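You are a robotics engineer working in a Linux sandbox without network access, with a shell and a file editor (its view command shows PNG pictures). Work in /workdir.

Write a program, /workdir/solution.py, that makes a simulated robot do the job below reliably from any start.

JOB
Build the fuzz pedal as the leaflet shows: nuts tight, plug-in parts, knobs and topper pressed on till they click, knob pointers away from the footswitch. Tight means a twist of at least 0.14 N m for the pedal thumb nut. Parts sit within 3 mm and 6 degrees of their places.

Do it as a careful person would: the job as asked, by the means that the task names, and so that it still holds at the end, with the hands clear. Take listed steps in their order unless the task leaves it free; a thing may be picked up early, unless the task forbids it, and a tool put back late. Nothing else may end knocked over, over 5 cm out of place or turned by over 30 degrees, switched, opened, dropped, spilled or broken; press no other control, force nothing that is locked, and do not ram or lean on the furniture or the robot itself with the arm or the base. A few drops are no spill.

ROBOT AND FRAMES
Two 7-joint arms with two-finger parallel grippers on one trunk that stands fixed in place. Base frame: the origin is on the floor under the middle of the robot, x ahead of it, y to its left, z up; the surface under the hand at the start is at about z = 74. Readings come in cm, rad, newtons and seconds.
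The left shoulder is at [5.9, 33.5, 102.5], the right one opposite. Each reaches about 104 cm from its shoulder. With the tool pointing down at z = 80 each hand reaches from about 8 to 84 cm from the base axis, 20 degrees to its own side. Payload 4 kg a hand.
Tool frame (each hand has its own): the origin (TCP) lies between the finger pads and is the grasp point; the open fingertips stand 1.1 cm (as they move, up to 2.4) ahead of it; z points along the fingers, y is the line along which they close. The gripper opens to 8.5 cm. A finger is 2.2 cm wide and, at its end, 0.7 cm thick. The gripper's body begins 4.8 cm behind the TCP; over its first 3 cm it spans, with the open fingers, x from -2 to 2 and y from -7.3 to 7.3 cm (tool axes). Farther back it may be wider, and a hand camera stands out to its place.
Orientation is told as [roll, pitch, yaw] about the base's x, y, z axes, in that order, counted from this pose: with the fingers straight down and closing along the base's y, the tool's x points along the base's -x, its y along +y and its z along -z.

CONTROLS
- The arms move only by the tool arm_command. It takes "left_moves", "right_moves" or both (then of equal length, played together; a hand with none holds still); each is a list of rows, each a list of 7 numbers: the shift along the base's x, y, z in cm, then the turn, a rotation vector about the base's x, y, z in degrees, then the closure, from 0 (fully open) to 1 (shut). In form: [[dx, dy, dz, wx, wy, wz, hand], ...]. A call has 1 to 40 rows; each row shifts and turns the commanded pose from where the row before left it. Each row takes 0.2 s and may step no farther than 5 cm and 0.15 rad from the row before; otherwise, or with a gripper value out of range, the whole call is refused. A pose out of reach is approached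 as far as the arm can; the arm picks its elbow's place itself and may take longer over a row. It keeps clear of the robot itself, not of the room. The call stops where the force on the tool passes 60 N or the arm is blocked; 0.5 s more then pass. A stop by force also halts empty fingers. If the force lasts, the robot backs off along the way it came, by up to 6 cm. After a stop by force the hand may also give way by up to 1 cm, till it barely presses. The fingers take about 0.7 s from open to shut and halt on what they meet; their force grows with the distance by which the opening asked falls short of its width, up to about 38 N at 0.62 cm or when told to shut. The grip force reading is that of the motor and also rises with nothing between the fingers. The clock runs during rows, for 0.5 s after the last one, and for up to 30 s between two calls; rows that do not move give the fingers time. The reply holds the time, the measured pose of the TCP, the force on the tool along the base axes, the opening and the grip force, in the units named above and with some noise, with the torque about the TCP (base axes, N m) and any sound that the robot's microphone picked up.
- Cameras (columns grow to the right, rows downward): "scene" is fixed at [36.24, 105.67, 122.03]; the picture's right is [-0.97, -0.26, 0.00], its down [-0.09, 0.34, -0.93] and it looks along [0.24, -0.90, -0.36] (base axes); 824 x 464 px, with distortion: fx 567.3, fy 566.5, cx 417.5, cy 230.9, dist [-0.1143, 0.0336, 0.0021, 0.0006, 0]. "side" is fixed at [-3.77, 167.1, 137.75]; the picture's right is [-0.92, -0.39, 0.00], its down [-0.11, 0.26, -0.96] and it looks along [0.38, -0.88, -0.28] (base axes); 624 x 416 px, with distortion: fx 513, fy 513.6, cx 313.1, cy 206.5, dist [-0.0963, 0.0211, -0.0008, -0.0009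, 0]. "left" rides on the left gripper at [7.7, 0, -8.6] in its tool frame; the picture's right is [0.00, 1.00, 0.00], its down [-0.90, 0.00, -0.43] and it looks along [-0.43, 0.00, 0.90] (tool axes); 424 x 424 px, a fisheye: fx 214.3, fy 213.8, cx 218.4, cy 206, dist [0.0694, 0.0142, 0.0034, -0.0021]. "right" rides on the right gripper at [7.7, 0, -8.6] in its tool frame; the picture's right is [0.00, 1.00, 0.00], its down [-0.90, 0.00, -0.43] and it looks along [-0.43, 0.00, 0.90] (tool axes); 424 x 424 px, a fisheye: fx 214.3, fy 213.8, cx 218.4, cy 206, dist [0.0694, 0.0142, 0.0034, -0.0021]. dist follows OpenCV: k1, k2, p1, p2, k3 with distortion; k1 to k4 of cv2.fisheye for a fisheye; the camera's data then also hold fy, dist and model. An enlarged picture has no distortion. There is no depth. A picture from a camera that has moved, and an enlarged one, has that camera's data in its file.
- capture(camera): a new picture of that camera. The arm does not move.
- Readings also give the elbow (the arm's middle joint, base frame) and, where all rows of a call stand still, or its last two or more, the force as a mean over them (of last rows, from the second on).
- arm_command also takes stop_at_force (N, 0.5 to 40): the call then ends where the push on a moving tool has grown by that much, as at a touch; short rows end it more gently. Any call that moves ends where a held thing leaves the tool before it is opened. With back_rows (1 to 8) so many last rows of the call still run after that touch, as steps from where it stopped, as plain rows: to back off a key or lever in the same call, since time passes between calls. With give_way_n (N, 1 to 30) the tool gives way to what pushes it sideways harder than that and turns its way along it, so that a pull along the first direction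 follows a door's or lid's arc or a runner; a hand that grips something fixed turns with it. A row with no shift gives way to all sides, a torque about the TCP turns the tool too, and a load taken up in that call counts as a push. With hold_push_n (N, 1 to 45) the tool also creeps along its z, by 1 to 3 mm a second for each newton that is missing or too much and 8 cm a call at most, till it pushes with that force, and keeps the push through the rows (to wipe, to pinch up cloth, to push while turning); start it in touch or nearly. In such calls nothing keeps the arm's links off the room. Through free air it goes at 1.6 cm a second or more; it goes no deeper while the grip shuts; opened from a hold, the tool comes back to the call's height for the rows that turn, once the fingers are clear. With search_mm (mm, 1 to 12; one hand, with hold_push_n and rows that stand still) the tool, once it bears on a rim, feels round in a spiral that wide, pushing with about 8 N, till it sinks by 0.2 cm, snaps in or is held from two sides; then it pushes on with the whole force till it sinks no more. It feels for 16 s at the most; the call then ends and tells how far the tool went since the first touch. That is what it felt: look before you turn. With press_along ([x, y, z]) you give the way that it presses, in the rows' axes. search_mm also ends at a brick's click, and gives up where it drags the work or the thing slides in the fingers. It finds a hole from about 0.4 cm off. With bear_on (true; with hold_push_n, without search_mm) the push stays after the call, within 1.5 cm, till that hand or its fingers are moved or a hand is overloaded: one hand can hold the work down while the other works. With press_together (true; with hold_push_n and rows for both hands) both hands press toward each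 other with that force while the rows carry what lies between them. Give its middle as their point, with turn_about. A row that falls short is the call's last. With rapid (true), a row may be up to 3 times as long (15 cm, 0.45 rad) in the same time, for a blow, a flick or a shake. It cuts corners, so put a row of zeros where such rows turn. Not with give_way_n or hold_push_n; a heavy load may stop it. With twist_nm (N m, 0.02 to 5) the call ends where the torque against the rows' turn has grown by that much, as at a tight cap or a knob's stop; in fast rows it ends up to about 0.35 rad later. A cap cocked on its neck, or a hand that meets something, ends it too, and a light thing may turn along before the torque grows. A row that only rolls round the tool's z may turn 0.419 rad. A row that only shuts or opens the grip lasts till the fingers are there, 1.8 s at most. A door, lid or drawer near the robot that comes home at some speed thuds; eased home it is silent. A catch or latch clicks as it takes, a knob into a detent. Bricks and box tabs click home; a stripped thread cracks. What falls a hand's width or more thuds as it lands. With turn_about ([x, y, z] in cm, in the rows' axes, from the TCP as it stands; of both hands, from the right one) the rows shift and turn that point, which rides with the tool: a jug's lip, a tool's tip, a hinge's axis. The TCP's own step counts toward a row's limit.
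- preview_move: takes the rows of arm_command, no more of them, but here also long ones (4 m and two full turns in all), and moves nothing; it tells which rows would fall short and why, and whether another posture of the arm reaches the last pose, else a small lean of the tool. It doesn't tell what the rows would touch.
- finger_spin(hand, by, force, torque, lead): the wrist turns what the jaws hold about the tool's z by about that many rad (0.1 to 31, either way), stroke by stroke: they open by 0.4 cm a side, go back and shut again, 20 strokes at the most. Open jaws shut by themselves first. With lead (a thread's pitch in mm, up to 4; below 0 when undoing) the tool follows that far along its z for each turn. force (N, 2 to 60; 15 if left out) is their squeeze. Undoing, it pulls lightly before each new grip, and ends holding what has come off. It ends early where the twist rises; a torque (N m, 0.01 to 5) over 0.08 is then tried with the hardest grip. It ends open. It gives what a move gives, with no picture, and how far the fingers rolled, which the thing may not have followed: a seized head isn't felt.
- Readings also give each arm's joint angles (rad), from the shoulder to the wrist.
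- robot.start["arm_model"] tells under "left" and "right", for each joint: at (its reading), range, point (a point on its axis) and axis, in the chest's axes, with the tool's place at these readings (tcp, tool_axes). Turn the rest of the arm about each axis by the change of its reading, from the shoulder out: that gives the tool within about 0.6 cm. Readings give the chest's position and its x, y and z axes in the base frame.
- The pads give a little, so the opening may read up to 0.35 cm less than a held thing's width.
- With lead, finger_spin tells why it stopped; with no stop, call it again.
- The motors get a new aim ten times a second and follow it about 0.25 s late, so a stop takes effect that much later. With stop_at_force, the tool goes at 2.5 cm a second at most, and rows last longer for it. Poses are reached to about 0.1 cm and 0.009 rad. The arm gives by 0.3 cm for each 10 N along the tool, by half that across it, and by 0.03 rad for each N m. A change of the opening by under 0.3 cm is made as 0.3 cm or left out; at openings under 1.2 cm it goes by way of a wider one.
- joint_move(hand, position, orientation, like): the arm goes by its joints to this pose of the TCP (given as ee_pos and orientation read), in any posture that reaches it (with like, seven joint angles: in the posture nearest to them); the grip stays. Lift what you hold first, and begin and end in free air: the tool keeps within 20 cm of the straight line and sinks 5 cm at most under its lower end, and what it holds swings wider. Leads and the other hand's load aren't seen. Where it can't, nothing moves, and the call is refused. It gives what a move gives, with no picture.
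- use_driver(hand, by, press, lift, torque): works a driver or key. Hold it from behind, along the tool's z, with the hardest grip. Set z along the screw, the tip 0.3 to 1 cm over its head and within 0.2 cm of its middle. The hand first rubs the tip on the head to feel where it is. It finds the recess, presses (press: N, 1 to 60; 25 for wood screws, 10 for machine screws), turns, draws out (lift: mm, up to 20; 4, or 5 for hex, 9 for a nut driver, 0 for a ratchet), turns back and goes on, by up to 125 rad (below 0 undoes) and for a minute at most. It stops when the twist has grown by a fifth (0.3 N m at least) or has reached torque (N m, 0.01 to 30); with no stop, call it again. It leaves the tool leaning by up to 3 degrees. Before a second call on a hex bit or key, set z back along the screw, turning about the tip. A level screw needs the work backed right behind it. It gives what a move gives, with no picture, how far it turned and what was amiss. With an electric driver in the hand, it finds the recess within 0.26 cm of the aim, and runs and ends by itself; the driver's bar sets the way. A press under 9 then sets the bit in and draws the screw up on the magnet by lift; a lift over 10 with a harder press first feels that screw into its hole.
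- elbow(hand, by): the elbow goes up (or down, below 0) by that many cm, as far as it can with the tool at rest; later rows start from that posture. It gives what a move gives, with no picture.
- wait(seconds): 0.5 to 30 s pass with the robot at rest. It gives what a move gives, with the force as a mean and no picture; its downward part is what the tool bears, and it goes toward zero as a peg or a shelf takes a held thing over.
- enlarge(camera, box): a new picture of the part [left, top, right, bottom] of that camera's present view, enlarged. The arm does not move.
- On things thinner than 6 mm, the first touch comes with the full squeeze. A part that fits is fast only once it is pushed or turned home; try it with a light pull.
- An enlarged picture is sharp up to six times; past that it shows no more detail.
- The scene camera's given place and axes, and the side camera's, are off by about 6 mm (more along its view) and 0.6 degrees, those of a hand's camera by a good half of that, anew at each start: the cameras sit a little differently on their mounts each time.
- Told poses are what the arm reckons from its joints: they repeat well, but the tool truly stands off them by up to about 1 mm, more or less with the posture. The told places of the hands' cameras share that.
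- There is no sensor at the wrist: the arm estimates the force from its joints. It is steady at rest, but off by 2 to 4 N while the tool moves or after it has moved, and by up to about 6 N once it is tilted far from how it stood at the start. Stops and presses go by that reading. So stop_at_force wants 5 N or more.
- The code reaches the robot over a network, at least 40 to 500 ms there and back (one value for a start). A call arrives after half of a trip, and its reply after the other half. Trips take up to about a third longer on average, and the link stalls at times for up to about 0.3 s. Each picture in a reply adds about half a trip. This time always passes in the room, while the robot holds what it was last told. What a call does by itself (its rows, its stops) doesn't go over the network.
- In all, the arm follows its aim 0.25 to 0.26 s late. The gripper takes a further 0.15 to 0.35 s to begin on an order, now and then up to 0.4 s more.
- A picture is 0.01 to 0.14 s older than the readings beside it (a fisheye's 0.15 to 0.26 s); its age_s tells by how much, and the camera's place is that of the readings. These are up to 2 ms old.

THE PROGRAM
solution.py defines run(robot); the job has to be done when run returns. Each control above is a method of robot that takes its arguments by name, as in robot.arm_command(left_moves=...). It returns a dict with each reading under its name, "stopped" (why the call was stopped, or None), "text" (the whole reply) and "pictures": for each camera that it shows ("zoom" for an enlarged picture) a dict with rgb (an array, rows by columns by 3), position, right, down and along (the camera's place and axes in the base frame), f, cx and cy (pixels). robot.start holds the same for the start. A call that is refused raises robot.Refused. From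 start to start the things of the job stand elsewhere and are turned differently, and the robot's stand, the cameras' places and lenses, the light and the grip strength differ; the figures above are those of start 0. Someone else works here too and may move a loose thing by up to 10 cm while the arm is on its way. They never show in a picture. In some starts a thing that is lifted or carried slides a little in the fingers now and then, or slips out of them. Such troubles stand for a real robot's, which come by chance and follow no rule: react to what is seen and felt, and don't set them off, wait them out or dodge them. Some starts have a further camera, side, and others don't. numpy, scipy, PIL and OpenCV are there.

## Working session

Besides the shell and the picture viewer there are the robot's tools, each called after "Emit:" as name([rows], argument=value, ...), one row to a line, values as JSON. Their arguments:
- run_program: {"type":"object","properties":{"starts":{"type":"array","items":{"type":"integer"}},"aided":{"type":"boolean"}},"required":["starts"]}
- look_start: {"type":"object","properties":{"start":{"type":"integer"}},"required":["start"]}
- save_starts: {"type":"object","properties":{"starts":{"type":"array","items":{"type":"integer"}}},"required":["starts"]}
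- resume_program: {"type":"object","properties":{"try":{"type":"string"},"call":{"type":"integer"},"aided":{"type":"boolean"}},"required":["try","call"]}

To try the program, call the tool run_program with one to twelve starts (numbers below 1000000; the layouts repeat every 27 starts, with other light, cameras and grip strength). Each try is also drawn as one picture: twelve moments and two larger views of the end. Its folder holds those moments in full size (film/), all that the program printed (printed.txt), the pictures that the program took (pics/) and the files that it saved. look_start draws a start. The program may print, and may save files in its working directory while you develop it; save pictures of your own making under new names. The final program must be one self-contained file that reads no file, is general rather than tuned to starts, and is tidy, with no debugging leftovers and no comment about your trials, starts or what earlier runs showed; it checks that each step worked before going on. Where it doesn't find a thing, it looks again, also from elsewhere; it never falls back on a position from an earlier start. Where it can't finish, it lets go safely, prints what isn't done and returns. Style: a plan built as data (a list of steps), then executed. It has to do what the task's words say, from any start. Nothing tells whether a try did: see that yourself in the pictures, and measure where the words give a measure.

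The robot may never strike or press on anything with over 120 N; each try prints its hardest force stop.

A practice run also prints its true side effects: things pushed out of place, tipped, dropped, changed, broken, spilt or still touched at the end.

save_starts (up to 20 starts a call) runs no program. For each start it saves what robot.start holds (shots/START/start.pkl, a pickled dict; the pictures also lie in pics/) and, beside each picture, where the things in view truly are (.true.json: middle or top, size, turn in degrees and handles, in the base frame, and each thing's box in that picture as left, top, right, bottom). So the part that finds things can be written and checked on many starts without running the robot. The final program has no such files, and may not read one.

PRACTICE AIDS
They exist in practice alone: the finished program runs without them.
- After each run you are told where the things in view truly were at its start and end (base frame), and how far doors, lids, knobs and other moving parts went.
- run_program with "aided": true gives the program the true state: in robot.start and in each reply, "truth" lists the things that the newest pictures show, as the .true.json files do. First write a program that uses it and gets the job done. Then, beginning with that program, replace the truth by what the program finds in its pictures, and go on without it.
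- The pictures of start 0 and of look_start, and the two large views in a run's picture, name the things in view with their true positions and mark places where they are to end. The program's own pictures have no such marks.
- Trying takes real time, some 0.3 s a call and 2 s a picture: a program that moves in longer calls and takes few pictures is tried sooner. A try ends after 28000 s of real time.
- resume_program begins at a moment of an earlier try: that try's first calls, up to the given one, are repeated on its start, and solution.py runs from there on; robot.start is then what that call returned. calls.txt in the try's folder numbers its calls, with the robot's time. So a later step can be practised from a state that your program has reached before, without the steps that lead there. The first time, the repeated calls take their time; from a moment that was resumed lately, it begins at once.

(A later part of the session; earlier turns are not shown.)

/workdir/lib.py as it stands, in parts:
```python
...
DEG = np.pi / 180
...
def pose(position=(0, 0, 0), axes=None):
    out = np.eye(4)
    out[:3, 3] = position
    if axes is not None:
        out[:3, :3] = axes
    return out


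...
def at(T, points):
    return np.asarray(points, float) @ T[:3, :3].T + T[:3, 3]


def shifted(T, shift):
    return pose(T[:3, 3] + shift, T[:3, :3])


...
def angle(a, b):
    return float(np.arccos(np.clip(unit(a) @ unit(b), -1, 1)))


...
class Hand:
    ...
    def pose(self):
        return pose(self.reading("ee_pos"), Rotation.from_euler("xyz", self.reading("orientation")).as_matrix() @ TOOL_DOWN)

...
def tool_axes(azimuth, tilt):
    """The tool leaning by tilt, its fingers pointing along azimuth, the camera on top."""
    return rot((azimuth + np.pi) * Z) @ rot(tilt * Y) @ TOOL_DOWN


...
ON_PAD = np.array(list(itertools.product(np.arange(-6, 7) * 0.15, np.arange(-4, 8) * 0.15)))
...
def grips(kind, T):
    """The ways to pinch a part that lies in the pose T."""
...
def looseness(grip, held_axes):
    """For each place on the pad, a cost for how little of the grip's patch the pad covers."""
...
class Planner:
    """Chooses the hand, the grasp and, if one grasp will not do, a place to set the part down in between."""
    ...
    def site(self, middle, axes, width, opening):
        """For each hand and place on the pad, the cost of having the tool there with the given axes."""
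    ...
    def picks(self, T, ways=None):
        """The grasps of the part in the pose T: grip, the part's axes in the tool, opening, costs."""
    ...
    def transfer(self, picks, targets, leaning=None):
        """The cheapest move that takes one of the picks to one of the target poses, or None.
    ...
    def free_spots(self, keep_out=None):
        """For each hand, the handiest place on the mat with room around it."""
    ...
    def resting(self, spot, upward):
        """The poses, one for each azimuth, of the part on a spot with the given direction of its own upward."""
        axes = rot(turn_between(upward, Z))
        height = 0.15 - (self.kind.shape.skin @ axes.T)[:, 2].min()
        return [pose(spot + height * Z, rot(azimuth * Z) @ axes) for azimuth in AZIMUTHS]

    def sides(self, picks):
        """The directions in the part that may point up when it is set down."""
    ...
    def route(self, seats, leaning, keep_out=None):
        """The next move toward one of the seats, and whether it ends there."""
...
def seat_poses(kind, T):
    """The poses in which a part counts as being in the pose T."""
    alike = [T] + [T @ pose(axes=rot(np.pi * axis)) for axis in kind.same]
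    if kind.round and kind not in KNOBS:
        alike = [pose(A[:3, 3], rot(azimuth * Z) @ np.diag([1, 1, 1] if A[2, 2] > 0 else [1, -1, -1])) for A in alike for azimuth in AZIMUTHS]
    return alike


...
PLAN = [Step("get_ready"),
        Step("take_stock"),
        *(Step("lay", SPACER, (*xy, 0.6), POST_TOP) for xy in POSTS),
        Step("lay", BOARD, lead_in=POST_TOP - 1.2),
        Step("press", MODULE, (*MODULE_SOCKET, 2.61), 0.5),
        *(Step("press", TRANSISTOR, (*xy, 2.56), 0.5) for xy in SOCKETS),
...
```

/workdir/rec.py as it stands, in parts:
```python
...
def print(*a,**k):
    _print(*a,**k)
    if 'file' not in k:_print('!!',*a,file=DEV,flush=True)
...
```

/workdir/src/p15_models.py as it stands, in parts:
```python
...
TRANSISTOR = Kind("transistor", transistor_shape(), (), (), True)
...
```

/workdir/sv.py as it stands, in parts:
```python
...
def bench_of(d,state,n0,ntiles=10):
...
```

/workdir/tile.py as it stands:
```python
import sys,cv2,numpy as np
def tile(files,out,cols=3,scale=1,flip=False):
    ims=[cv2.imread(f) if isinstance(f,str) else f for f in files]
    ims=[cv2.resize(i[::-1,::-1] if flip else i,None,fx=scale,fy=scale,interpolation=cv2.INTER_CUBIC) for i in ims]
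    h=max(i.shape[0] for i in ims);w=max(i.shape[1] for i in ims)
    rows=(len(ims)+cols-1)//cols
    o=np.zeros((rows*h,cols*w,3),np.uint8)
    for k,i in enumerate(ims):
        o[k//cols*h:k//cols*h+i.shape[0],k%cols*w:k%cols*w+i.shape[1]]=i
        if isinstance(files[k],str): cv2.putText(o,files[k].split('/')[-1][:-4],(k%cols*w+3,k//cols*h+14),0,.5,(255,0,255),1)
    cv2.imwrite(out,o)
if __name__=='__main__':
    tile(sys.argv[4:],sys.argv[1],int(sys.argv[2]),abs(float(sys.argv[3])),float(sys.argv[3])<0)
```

```bash
cd /workdir && cat > t48.py <<'EOF'
from dv import *
from sv import bench_of
import time
B=bench_of('runs/025_start20',9,None)
th=[t for t in B.loose if t.kind is TRANSISTOR][0]
seat=B.pedal@pose(PLAN[9].seat)
for k in range(3):
    t=time.time();m,fin=Planner(B,th).route(seat_poses(TRANSISTOR,seat),in_good_view)
    print(th.pose[:3,3],round(angle(th.pose[:3,2],Z)/DEG),'->',m and (m.target[:3,3],round(angle(m.target[:3,2],Z)/DEG),m.cost,m.grip.rough),fin,time.time()-t)
    if fin:break
    th.pose=shifted(m.target,-.15*Z)
EOF
python3 t48.py
```

```text
[ 52.357 -29.82   74.569] 180 -> (array([ 59.5  , -37.   ,  75.819]), 180, 3.9706529837729247, True) False 3.8030266761779785
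[ 59.5   -37.     75.669] 180 -> (array([ 59.5  , -37.   ,  75.819]), 180, 3.2312182065897965, True) False 7.952699422836304
[ 59.5   -37.     75.669] 180 -> (array([ 59.5  , -37.   ,  75.819]), 180, 3.2312182065897965, True) False 10.307705640792847
```

```bash
cd /workdir && grep -h " 0.53 " /tmp/b.txt; cat > t49.py <<'EOF'
from dv import *
from sv import bench_of
B=bench_of('runs/025_start20',9,None)
th=[t for t in B.loose if t.kind is TRANSISTOR][0]
th.pose=shifted(th.pose,np.array([59.5,-37,75.669])-th.place)
P=Planner(B,th);picks=P.picks(th.pose)
print(len(picks),sorted({round(np.degrees(np.arccos(abs(p[1][2,2])))) for p in picks}))
S=P.sides(picks);print(S)
for spot in P.free_spots():
  for u in S:
    ms=[P.transfer(picks,[T]) for T in P.resting(spot,u)];print(spot,[round(m.cost,1) for m in ms if m])
g=grips(TRANSISTOR,th.pose)[0]
for tilt in(35,40,45,50,55,-35,-45,-55):
    axes=tool_axes(0,tilt*DEG);c=P.site(at(th.pose,g.middle),axes,g.width,g.width+.6)
    lo=looseness(g,axes.T@th.pose[:3,:3])
    print(tilt,None if c is None else ((c+lo).min(),ON_PAD[np.isfinite(c+lo).any(0)].round(2).tolist()[:12]))
EOF
python3 t49.py
```

```text
start6 176 thumb nut 0.53 [54.   8.9 76. ] t179 room [([54.1, 8.9, 75.7], 0)]/workdir/t49.py:7: RuntimeWarning: invalid value encountered in arccos
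  print(len(picks),sorted({round(np.degrees(np.arccos(abs(p[1][2,2])))) for p in picks}))
Traceback (most recent call last):
  File "/workdir/t49.py", line 7, in <module>
    print(len(picks),sorted({round(np.degrees(np.arccos(abs(p[1][2,2])))) for p in picks}))
                             ~~~~~^^^^^^^^^^^^^^^^^^^^^^^^^^^^^^^^^^^^^^^
ValueError: cannot convert float NaN to integer
```

```bash
cd /workdir && ls && wc -l src/*.py
```

```text
anch.pkl
build.py
d1.py
d2.py
dv.py
e1.py
e2.py
e3.py
e4.py
e5.py
ed1.py
ed2.py
explib.py
fin.py
full.py
fv.py
g.py
inhand.pkl
inhand_fits.pkl
kin.py
lg.py
lib.py
m1.py
m2.py
m3.py
m4.py
m5.py
mem.txt
mk.py
mkres.py
mounts.pkl
mx.py
off.py
pics
pr.py
r1.py
r2.py
rec.py
rect.py
ref.pkl
runs
shots
solution.py
src
src_024
src_025
start0
sv.py
t1.py
t10.py
t11.py
t12.py
t13.py
t14.py
t15.py
t16.py
t17.py
t18.py
t19.py
t2.py
t20.py
t21.py
t22.py
t23.py
t24.py
t25.py
t26.py
t27.py
t28.py
t29.py
t3.py
t30.py
t31.py
t32.py
t33.py
t34.py
t35.py
t36.py
t37.py
t38.py
t39.py
t4.py
t40.py
t41.py
t42.py
t43.py
t44.py
t45.py
t46.py
t47.py
t48.py
t49.py
t5.py
t6.py
t7.py
t8.py
t9.py
tile.py
tl.py
truth.py
    97 src/p00_head.py
   145 src/p10_shapes.py
   171 src/p15_models.py
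   177 src/p20_fit.py
   117 src/p22_recognise.py
   125 src/p24_survey.py
   272 src/p30_hands.py
   284 src/p40_bench.py
   275 src/p50_grasps.py
   167 src/p60_handler.py
   461 src/p70_builder.py
  2291 total
```

```bash
cd /workdir && cat src/p70_builder.py
```

```text
# ---------------------------------------------------------------------------- building the pedal

NUT_PITCH_MM, NUT_TORQUE = 0.8, 0.2
EASY_STRETCH = 71.3
ATTEMPTS = 8
PUSHES, YIELD, GIVE = (6, 9, 12, 16, 20, 24, 28, 33, 39, 45), 0.019, 0.02
POINTER_PLAY = 3.5 * DEG
OUTLINE = lattice(1, 0, 1) * [8.5, 6.75, 0]

# What shows the pedal's pose, by the last big part put on, and the tips that stand through the face plate.
SIGHTS = {kind: Shape(marks=kind.shape.drawn + posts, bulk=kind.shape.solid + posts, step=0.12)
          for kind, posts in ((BASE, []), (BOARD, BASE.shape.drawn[1:]), (FACE, []))}
TIPS = {kind: Shape([Cone(radius, FACE_TOP + 0.3, top - bevel, rims=(False, True))], [Ring(radius - bevel, top)], step=0.03)
        for kinds, radius, top, bevel in (([NUT], 0.215, POST_TOP, 0.085), (KNOBS, 0.3, 5.61, 0.1), ([TOPPER], 0.5, 5.88, 0.12))
        for kind in kinds}


@dataclass
class Step:
    """One line of the plan. seat is the part's place in the pedal, lead_in how far above it the two first meet."""
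    action: str
    kind: Kind = None
    seat: tuple = (0, 0, 0)
    lead_in: float = 0.0

    def __str__(self):
        return f"{self.action} the {self.kind.name}" if self.kind else self.action.replace("_", " ")


class Builder(Handler):
    """Carries out the steps of a plan."""

    def __init__(self, rig):
        super().__init__(rig)
        self.pedal_home, self.wanted = None, []

    def seat_of(self, step):
        return self.bench.pedal @ pose(step.seat)

    # Getting a part to its seat.

    def standing(self, step, height):
        """The loose part that a trouble has left in the step's seat, at most so high over it, if there is one."""
        kind, seat = step.kind, self.seat_of(step)
        for thing in (thing for thing in self.bench.loose if thing.kind is kind):
            off = inv(seat) @ nearest_alike(kind, thing.pose, seat)
            upright = angle(off[:3, 2], Z) < (2 if kind in PLATES else 12) * DEG
            aligned = abs(rotvec(off)[2]) < (POINTER_PLAY * thing.aligned if kind in KNOBS else 8 * DEG)
            if upright and aligned and np.hypot(*off[:2, 3]) < 0.4 and off[2, 3] < height:
                return thing
        return None

    def choose(self, step, seats, leaning, begun):
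        """Of the parts of a kind the handiest one, its next move and whether that ends at the seat."""
        things = [thing for thing in self.bench.loose if thing.kind is step.kind]
        for thing in sorted(things, key=lambda thing: (thing is not begun, not thing.sure, gap(thing.pose, self.bench.pedal))):
            covers = thing.kind in PLATES and np.linalg.norm(flat(thing.place - self.bench.pedal[:3, 3])) < 11
            move, final = Planner(self.bench, thing).route([self.bench.ready[thing.kind]] if covers else seats, leaning)
            if move:
                return thing, move, final and not covers
        self.bench.loose, self.last_seen = [thing for thing in self.bench.loose if thing not in things], None
        raise Trouble(f"there is no way to take hold of the {step.kind.name}" if things else f"no {step.kind.name} is to be seen")

    def fetch(self, step, leaning=in_good_view, spare=0.0):
        """Gets a part into a hand in such a way that it can go to its seat."""
        thing = None
        for _ in range(5):
            seats = seat_poses(step.kind, shifted(self.seat_of(step), spare * Z))
            thing, move, final = self.choose(step, seats, leaning, thing)
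            if final and step.kind in PLATES:
                self.hover(shifted(move.target, (step.lead_in - 2) * Z), move)
                self.sight_pedal(move.hand)
            self.pick_up(thing, move)
            if final:
                return move
            thing = self.set_down(move.hand, move.target)
        raise Trouble(f"the {step.kind.name} does not come to lie the right way")

    def sight_pedal(self, hand, place=None):
        """Measures the pedal's pose afresh from where the hand is, with a closer look at a place in it."""
        bench = self.bench
        host = [kind for kind, _ in bench.built if kind in SIGHTS][-1]
        views = [bench.picture(hand, at(bench.pedal, host.shape.skin), 0.8, [host, BASE])]
        if place is not None:
            views.append(bench.picture(hand, at(bench.pedal, place), 2.2, [host, BASE]))
        result = refit(views, SIGHTS[host], bench.pedal, (0.2, 0.4, 0.7), (0.5, 0.5, 0.1, 0.004, 0.004, 0.1))
        if result.score < 0.4:
            bench.astray = True
            raise Trouble("the pedal is no longer where it was")
        anchor = at(result.pose, POST_TOP * Z if place is None else place)
        bench.pedal = turned(result.pose, turn_between(result.pose[:3, 2], Z), anchor)
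        return views[-1]

    def sight_seat(self, hand, step, over):
        """The seat's pose, as seen with the part held just beside it."""
        back = -unit(flat(over[:3, 0]))
        mouth = np.add(step.seat, (step.lead_in + step.kind.shape.skin[:, 2].min()) * Z)
        hand.travel(shifted(over, 2.2 * back))
        views = [self.sight_pedal(hand, mouth)]
        if step.kind in TIPS:
            aside = max((back * 7, np.cross(Z, back) * 5, np.cross(back, Z) * 5), key=lambda way: -hand.strain(shifted(over, way)))
            hand.slide(shifted(over, aside), rest=3)
            views.append(self.bench.picture(hand, at(self.bench.pedal, mouth), 1.5, [FACE, BASE, BOARD]))
            views[0].screens = [screen for screen in views[0].screens if screen[0] is not BOARD.shape]
            foot = self.bench.pedal @ pose([*step.seat[:2], 0])
            result = refit(views, TIPS[step.kind], foot, (0.08, 0.15, 0.25), (0.15, 0.15, 0.2, 1e-4, 1e-4, 1e-4))
            if result.score > 0.4:
                return shifted(self.seat_of(step), flat(result.pose[:3, 3] - foot[:3, 3]))
        return self.seat_of(step)

    def line_up(self, step, move):
        """Brings the held part just over its seat; gives the tool's pose with the part seated."""
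        hand, load = move.hand, move.hand.load
        planned = nearest_alike(step.kind, self.seat_of(step), move.target)
        top = max(at(thing.pose, thing.kind.shape.skin)[:, 2].max() for thing in self.bench.in_pedal)
        rise = top + 1.0 - at(planned, step.kind.hull)[:, 2].min()
        over = shifted(planned @ inv(load.held), rise * Z)
        if hand.burdened:
            hand.travel(over)
        seat = self.seat_of(step) if hand.burdened else self.sight_seat(hand, step, over)
        self.look_at_load(hand)
        tool = nearest_alike(step.kind, seat, hand.pose @ load.held) @ inv(load.held)
        hand.slide(shifted(tool, rise * Z))
        if rise > step.lead_in + 2 and self.descend(hand, shifted(tool, (step.lead_in + 1.2) * Z), 8) > 0.4:
            raise Trouble(f"the {step.kind.name} met something on its way to its seat")
        self.steady(hand, shifted(tool, (step.lead_in + 0.4) * Z))
        return tool

    def wiggle(self, hand, radius, push=TOUCH):
        """Presses down while moving about a little, so that a part finds its way."""
        start, middle = hand.aim, (hand.aim @ hand.load.held if hand.load else hand.aim)[:3, 3]
        poses = []
        for k in range(1, 17):
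            swing = min(1, k / 3, (16 - k) / 3)
            T = turned(start, swing * 0.4 * DEG * np.sin(0.53 * k) * Z, middle)
            poses.append(shifted(T, swing * radius * np.array([np.sin(1.31 * k), np.sin(0.83 * k), 0])))
        hand.follow(poses, hold_push_n=push, press_along=DOWNWARD)

    def work_in(self, hand, tool, enough, radii=(0.1, 0.15, 0.15, 0.2, 0.25, 0.2)):
        """Lowers the held part; tells whether the tool got within enough of the given pose."""
        for radius in radii:
            self.sink(hand, tool)
            if hand.pose[2, 3] - tool[2, 3] > enough:
                self.wiggle(hand, radius)
            if not pinches(hand, hand.load.grip):
                raise Trouble(f"the {hand.load.kind.name} has left the fingers")
            if hand.pose[2, 3] - tool[2, 3] <= enough:
                return True
        return False

    def look_at_seat(self, hand, step, within):
        """Notes where a part that has just been let go stands; it has to be within so much of its seat."""
        shape, seat, big = step.kind.shape, self.seat_of(step), step.kind in PLATES
        self.last_seen = seat[:3, 3]
        hand.slide(shifted(hand.aim, 2.5 * Z), rest=3)
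        view = self.bench.picture(hand, at(seat, shape.skin), 1.0, [BASE, BOARD] if big else [])
        result = refit([view], shape, seat, (0.2, 0.4, 0.7) if big else (0.15, 0.35), (0.4, 0.4, 0.1, 0.01, 0.01, 0.05))
        if result.points > 20 and (result.score < 0.3 or gap(result.pose, seat) > within):
            raise Trouble(f"the {step.kind.name} does not sit in its seat")
        thing = Thing(step.kind, pose(result.pose[:3, 3], seat[:3, :3]))
        if step.kind in KNOBS and abs(pointer_of([view], thing.pose) or 0) > POINTER_PLAY:
            raise Trouble(f"the pointer of the {step.kind.name} is askew")
        self.bench.loose.append(thing)
        return thing

    def note_built(self, step):
        seat = self.seat_of(step)
        self.bench.loose = [thing for thing in self.bench.loose if thing.kind is not step.kind or gap(thing.pose, seat) > 1.5]
        self.bench.built.append((step.kind, pose(step.seat)))
        self.last_seen = None

    # Push fits.

    @property
    def clicked(self):
        return self.rig.heard("snap", "click")

    def push_home(self, hand, home, trial, limit):
        """Pushes down ever harder till it clicks, then eases off; tells how far the tool stayed above home.

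        home is the tool's height with the part right in. The push stays within trial till the part is felt to
        sink, then within limit. Under a push the arm yields away from its shoulder, so it is drawn back by as much.
        """
        start, aim, heights, idle = hand.pose[:3, 3], hand.aim, [hand.pose[2, 3]], hand.reading("force") / 2
        for before, push in itertools.pairwise(PUSHES):
            sinks = heights[-1] < home + 0.3 or len(heights) > 1 and heights[-1] < heights[1] - 0.08
            if self.clicked or push > (limit if sinks else min(trial, limit)) or heights[-1] < home - 0.4:
                break
            astray = flat(start - hand.pose[:3, 3] + GIVE * (hand.reading("force") - idle))
            back = YIELD * (push - before) * unit(flat(hand.shoulder - start)) + 0.7 * astray
            hand.follow([shifted(hand.aim, back)], 4, hold_push_n=push, press_along=DOWNWARD)
            heights.append(hand.pose[2, 3])
        if len(heights) > 1:
            hand.follow([shifted(hand.aim, flat(aim[:3, 3] - hand.aim[:3, 3]))], 4, hold_push_n=TOUCH, press_along=DOWNWARD)
        return heights[-1] - home

    def plug_in(self, step):
        """Sets a part into its seat and pushes no harder than it keeps its place in the fingers; gives the hand."""
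        move = self.fetch(step)
        hand = move.hand
        tool = self.line_up(step, move)
        self.sink(hand, tool)
        for trial, radius in ((16, 0.1), (16, 0.15), (20, 0.2), (24, 0.25), (28, None)):
            short = self.push_home(hand, tool[2, 3], trial, 16 if step.kind in TIPS else 33)
            if self.clicked or short < 0.55 * step.lead_in:
                break
            if radius is None:
                raise Trouble(f"the {step.kind.name} does not find its way in")
            self.wiggle(hand, radius)
        self.let_go(hand)
        return hand

    def push_with_fingertips(self, step, thing):
        """Presses on a part that stands in its seat but has not clicked."""
        top = np.array([*thing.place[:2], self.seat_of(step)[2, 3] + step.kind.shape.skin[:, 2].max()])
        ways = []
        for hand, tilt in itertools.product(self.rig.hands, np.arange(0, 36, 5) * DEG):
            axes = tool_axes(yaw_of(top - hand.shoulder), tilt)
            tool = pose(top - axes @ [-PAD_HALF * (tilt > 0), 0, tip_of(0)], axes)
            ways.append((hand.strain(shifted(tool, HOVER * Z)) + 2 * tilt + 0.02 * gap(hand.pose, tool), hand, tool))
        _, hand, tool = min(ways, key=lambda way: way[0])
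        hand.set_opening(0, now=False)
        hand.travel(shifted(tool, HOVER * Z))
        self.bench.loose.remove(thing)
        self.steady(hand, shifted(tool, 1.2 * Z))
        self.sink(hand, shifted(tool, -0.2 * Z))
        for push in (33, PUSHES[-1]):
            self.push_home(hand, tool[2, 3], push, push)
            if not self.clicked:
                self.wiggle(hand, 0.2, 26)
                self.wiggle(hand, 0.1)
        hand.slide(shifted(hand.aim, 2.5 * Z), 0.9)
        hand.set_opening(3)
        if not self.clicked:
            self.look_at_seat(hand, step, 0.8)
            raise Trouble(f"the {step.kind.name} does not click home")

    # Nuts.

    def spin(self, hand, by, **options):
        """Spins the nut in the fingers along its thread and gives what the robot tells of it."""
        text = self.rig.call("finger_spin", hand=hand.name, by=by, lead=NUT_PITCH_MM * np.sign(by), **options)["text"]
        hand.aim = hand.pose
        return text

    def take_on_post(self, step, nut):
        """Takes hold of a nut that was left on its post and eases it; gives the hand and its pose with the nut tight."""
        nut.pose = level(nut.pose)
        planner = Planner(self.bench, nut)
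        move = planner.transfer(planner.picks(nut.pose), [nut.pose], straight_down)
        if move is None:
            raise Trouble("no hand can take the nut on its post")
        hand = move.hand
        self.hover(nut.pose, move)
        self.bench.loose.remove(nut)
        self.last_seen = nut.place
        self.confirm(hand, nut)
        self.take_hold(nut, move)
        tool = shifted(hand.aim, (self.seat_of(step)[2, 3] - nut.place[2]) * Z)
        self.spin(hand, -2)
        hand.set_opening(0)
        return hand, tool

    # The actions of the plan.

    def get_ready(self, _step):
        for hand in self.rig.hands:
            hand.calibrate()

    def take_stock(self, _step):
        self.bench.take_stock(self.wanted)

    def lay(self, step):
        """Lowers a part onto its posts or into its place and lets go."""
        if not self.standing(step, 0.3):
            spare = 0.5 if step.kind is SPACER else 0.0
            move = self.fetch(step, spare=spare)
            tool = self.line_up(step, move)
            if not self.work_in(move.hand, shifted(tool, spare * Z), min(0.4, 0.4 * step.lead_in)):
                raise Trouble(f"the {step.kind.name} does not go into its seat")
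            if not spare:
                self.work_in(move.hand, shifted(tool, -0.1 * Z), 0.2, (0.1, 0.15))
            self.let_go(move.hand)
            self.look_at_seat(move.hand, step, 1.0 if step.kind in PLATES else 0.6)
        self.note_built(step)

    def press(self, step):
        """Sets a part into its seat and presses till it clicks."""
        self.rig.sounds = ""
        thing = self.standing(step, 0.4)
        hand = None if thing else self.plug_in(step)
        if not self.clicked:
            self.push_with_fingertips(step, thing or self.look_at_seat(hand, step, 0.8))
        self.note_built(step)

    def screw(self, step):
        """Sets a nut on its post and spins it down till it is tight."""
        if self.stretch(self.seat_of(step)[:3, 3]) > EASY_STRETCH + 0.7:
            self.pedal_home = self.bench.pedal if self.pedal_home is None else self.pedal_home
            self.slide_pedal(self.berth(step), 0.6)
        if nut := self.standing(step, step.lead_in - 0.2):
            hand, tool = self.take_on_post(step, nut)
        else:
            move = self.fetch(step, straight_down)
            hand, tool = move.hand, self.line_up(step, move)
            if not (self.work_in(hand, tool, step.lead_in - 0.42, (0.1, 0.15, 0.2)) or self.work_in(hand, tool, step.lead_in - 0.27)):
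                raise Trouble("the nut does not go onto its post")
        hand.load, self.last_seen = None, self.seat_of(step)[:3, 3]
        for _ in range(4):
            text = self.spin(hand, 25, torque=NUT_TORQUE)
            if "stopped" in text:
                break
        short = hand.pose[2, 3] - tool[2, 3]
        self.let_go(hand)
        if "torque asked for" not in text or short > 0.45:
            raise Trouble("the nut did not come tight on the face plate")
        self.look_at_seat(hand, step, 0.6)
        self.note_built(step)

    def make_room(self, _step):
        self.clear_way(self.bench.pedal)

    def slide_back(self, _step):
        if self.pedal_home is not None:
            self.slide_pedal(self.pedal_home, 2.0)

    # Bringing the posts within reach of an upright hand.

    def stretch(self, place):
        return min(hand.forearm(place + 5.5 * Z, -Z)[1] for hand in self.rig.hands)

    def track(self, T, margin):
        """The part of the bench that the pedal passes over on its way to the pose T."""
        corners = np.concatenate([at(S, OUTLINE) for S in [self.bench.pedal] + straight(self.bench.pedal, T, 5)])
        return cv2.dilate(paint(np.zeros(EXTENT, np.uint8), corners, 1), disc(margin)) > 0

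    def berth(self, step):
        """A place on the mat where an upright hand reaches the step's post, and the other bare ones if it can."""
        bench, ranked = self.bench, []
        bare = [(*xy, step.seat[2]) for xy in POSTS if not any(k is NUT and np.allclose(T[:2, 3], xy) for k, T in bench.built)]
        for dx, dy, yaw in itertools.product(np.arange(-20, 1, 0.5), np.arange(-24, 25, 1.0), np.array([0, -12, 12, -25, 25]) * DEG):
            T = shifted(turned(bench.pedal, yaw * Z, bench.pedal[:3, 3]), [dx, dy, 0])
            if (abs(at(inv(bench.mat.pose) @ T, OUTLINE)[:, :2]) < MAT_HALF).all():
                beyond = [max(0.0, self.stretch(at(T, seat)) - EASY_STRETCH) for seat in [step.seat] + bare]
                if beyond[0] < 0.6:
                    ranked.append((np.hypot(dx, dy) + 25 * abs(yaw) + sum(min(15 * b, 12) for b in beyond), T))
        fixed = bench.heights(bench.fixtures + [t for t in bench.loose if t.kind in PLATES]) > bench.mat.place[2] + 0.2
        best = (np.inf, None)
        for cost, T in sorted(ranked, key=lambda entry: entry[0]):
            if cost < best[0] and not (self.track(T, 0.35) & fixed).any():
                best = min(best, (cost + 3 * len(self.in_the_way(T)), T), key=lambda entry: entry[0])
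        if best[1] is None:
            raise Trouble("there is no room to bring the pedal within reach")
        return best[1]

    def in_the_way(self, T):
        track = self.track(T, 0.6)
        return [thing for thing in self.bench.loose if track[cells(at(thing.pose, thing.kind.shape.skin))].any()]

    def hemmed_in(self, thing, T):
        """Whether the closed pedal, in the pose T, would leave the fingers too little room to take a small part."""
        if thing.kind in PLATES or (abs(at(inv(T), thing.place)[:2]) > np.add(PLATES[BASE][0], 7)).any():
            return False
        around = [t for t in self.bench.loose + self.bench.fixtures if t is not thing]
        picks = Planner(self.bench, thing, around + [Thing(kind, T) for kind in (BASE, BOARD, FRAME, FACE)]).picks(thing.pose)
        return not picks or picks[0][3].min() > 6

    def clear_way(self, T):
        """Moves aside the small parts that the pedal would meet on its way to the pose T, or hem in there."""
        for thing in list(self.bench.loose):
            if thing in self.bench.loose and thing.kind not in PLATES and (thing in self.in_the_way(T) or self.hemmed_in(thing, T)):
                move, _ = Planner(self.bench, thing).route([], None, self.track(T, 5))
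                if move:
                    self.pick_up(thing, move)
                    self.set_down(move.hand, move.target)

    def slide_pedal(self, T, within):
        """Clears the way and slides the pedal over the mat by its handle, to within so much of the pose T."""
        bench = self.bench
        self.clear_way(T)
        face = Thing(FACE, bench.pedal)
        planner = Planner(bench, face, [t for t in bench.things if t.kind is not FACE] + Planner.bulk_of(face))
        move = planner.transfer(planner.picks(face.pose), [T])
        if move is None:
            raise Trouble("no hand can slide the pedal by its handle")
        hand = move.hand
        self.hover(face.pose, move)
        self.sight_pedal(hand)
        face.pose = bench.pedal
        self.take_hold(face, move)
        held = inv(hand.pose) @ face.pose
        hand.drag(shifted(T, (face.pose[2, 3] - T[2, 3]) * Z) @ inv(held))
        bench.pedal = level(shifted(hand.pose @ held, (face.pose[2, 3] - (hand.pose @ held)[2, 3]) * Z))
        self.let_go(hand)
        hand.follow([], 2)
        self.sight_pedal(hand)
        if np.linalg.norm(flat(bench.pedal[:3, 3] - T[:3, 3])) > within:
            raise Trouble("the pedal did not slide all the way")

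    # Going through the plan.

    def restock(self, step, kinds):
        """Looks for the pedal if it has strayed and for lacking parts of these kinds, first where one was last seen."""
        bench = self.bench
        small = [kind for kind in bench.lacking(self.wanted, kinds) if kind not in PLATES]
        if small and self.last_seen is not None:
            seat = self.seat_of(step)[:3, 3]
            with suppress(OutOfReach):
                bench.examine(self.last_seen, small, height=seat[2] + 0.3 if np.linalg.norm(flat(seat - self.last_seen)) < 1 else None)
        if bench.astray or bench.lacking(self.wanted, kinds):
            bench.take_stock(self.wanted)

    def perform(self, step, later):
        """Does a step, beginning it again after a trouble; tells whether it is done."""
        self.wanted = [each.kind for each in (step, *later) if each.kind]
        for attempt in range(ATTEMPTS):
            try:
                self.free_hands()
                if self.bench.pedal is not None:
                    self.restock(step, set(self.wanted) if attempt else [step.kind])
                getattr(self, step.action)(step)
                return True
            except Trouble as trouble:
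                print(f"Trying to {step}: {trouble}.")
        return False

    def withdraw(self):
        with suppress(Trouble):
            self.free_hands()
        for hand in sorted(self.rig.hands, key=lambda hand: hand.pose[2, 3]):
            with suppress(Trouble):
                hand.go_over(hand.home)


PLAN = [Step("get_ready"),
        Step("take_stock"),
        *(Step("lay", SPACER, (*xy, 0.6), POST_TOP) for xy in POSTS),
        Step("lay", BOARD, lead_in=POST_TOP - 1.2),
        Step("press", MODULE, (*MODULE_SOCKET, 2.61), 0.5),
        *(Step("press", TRANSISTOR, (*xy, 2.56), 0.5) for xy in SOCKETS),
        Step("lay", BATTERY, (*CRADLE, 2.21), 0.6),
        Step("make_room"),
        Step("lay", FRAME, lead_in=1.4),
        Step("lay", FACE, lead_in=1.9),
        *(Step("screw", NUT, (*xy, FACE_TOP + 0.6), POST_TOP - FACE_TOP) for xy in POSTS[::-1]),
        Step("slide_back"),
        Step("press", TOPPER, (*FOOTSWITCH, 5.7), 0.8),
        *(Step("press", knob, (*xy, 5.5), 1.0) for knob, xy in zip(KNOBS, POTS))]


def run(robot):
    builder = Builder(Rig(robot))
    for number, step in enumerate(PLAN):
        if not builder.perform(step, PLAN[number + 1:]):
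            print("Not done: " + "; ".join(map(str, PLAN[number:])) + ".")
            break
    else:
        print("The pedal is built.")
    builder.withdraw()
```

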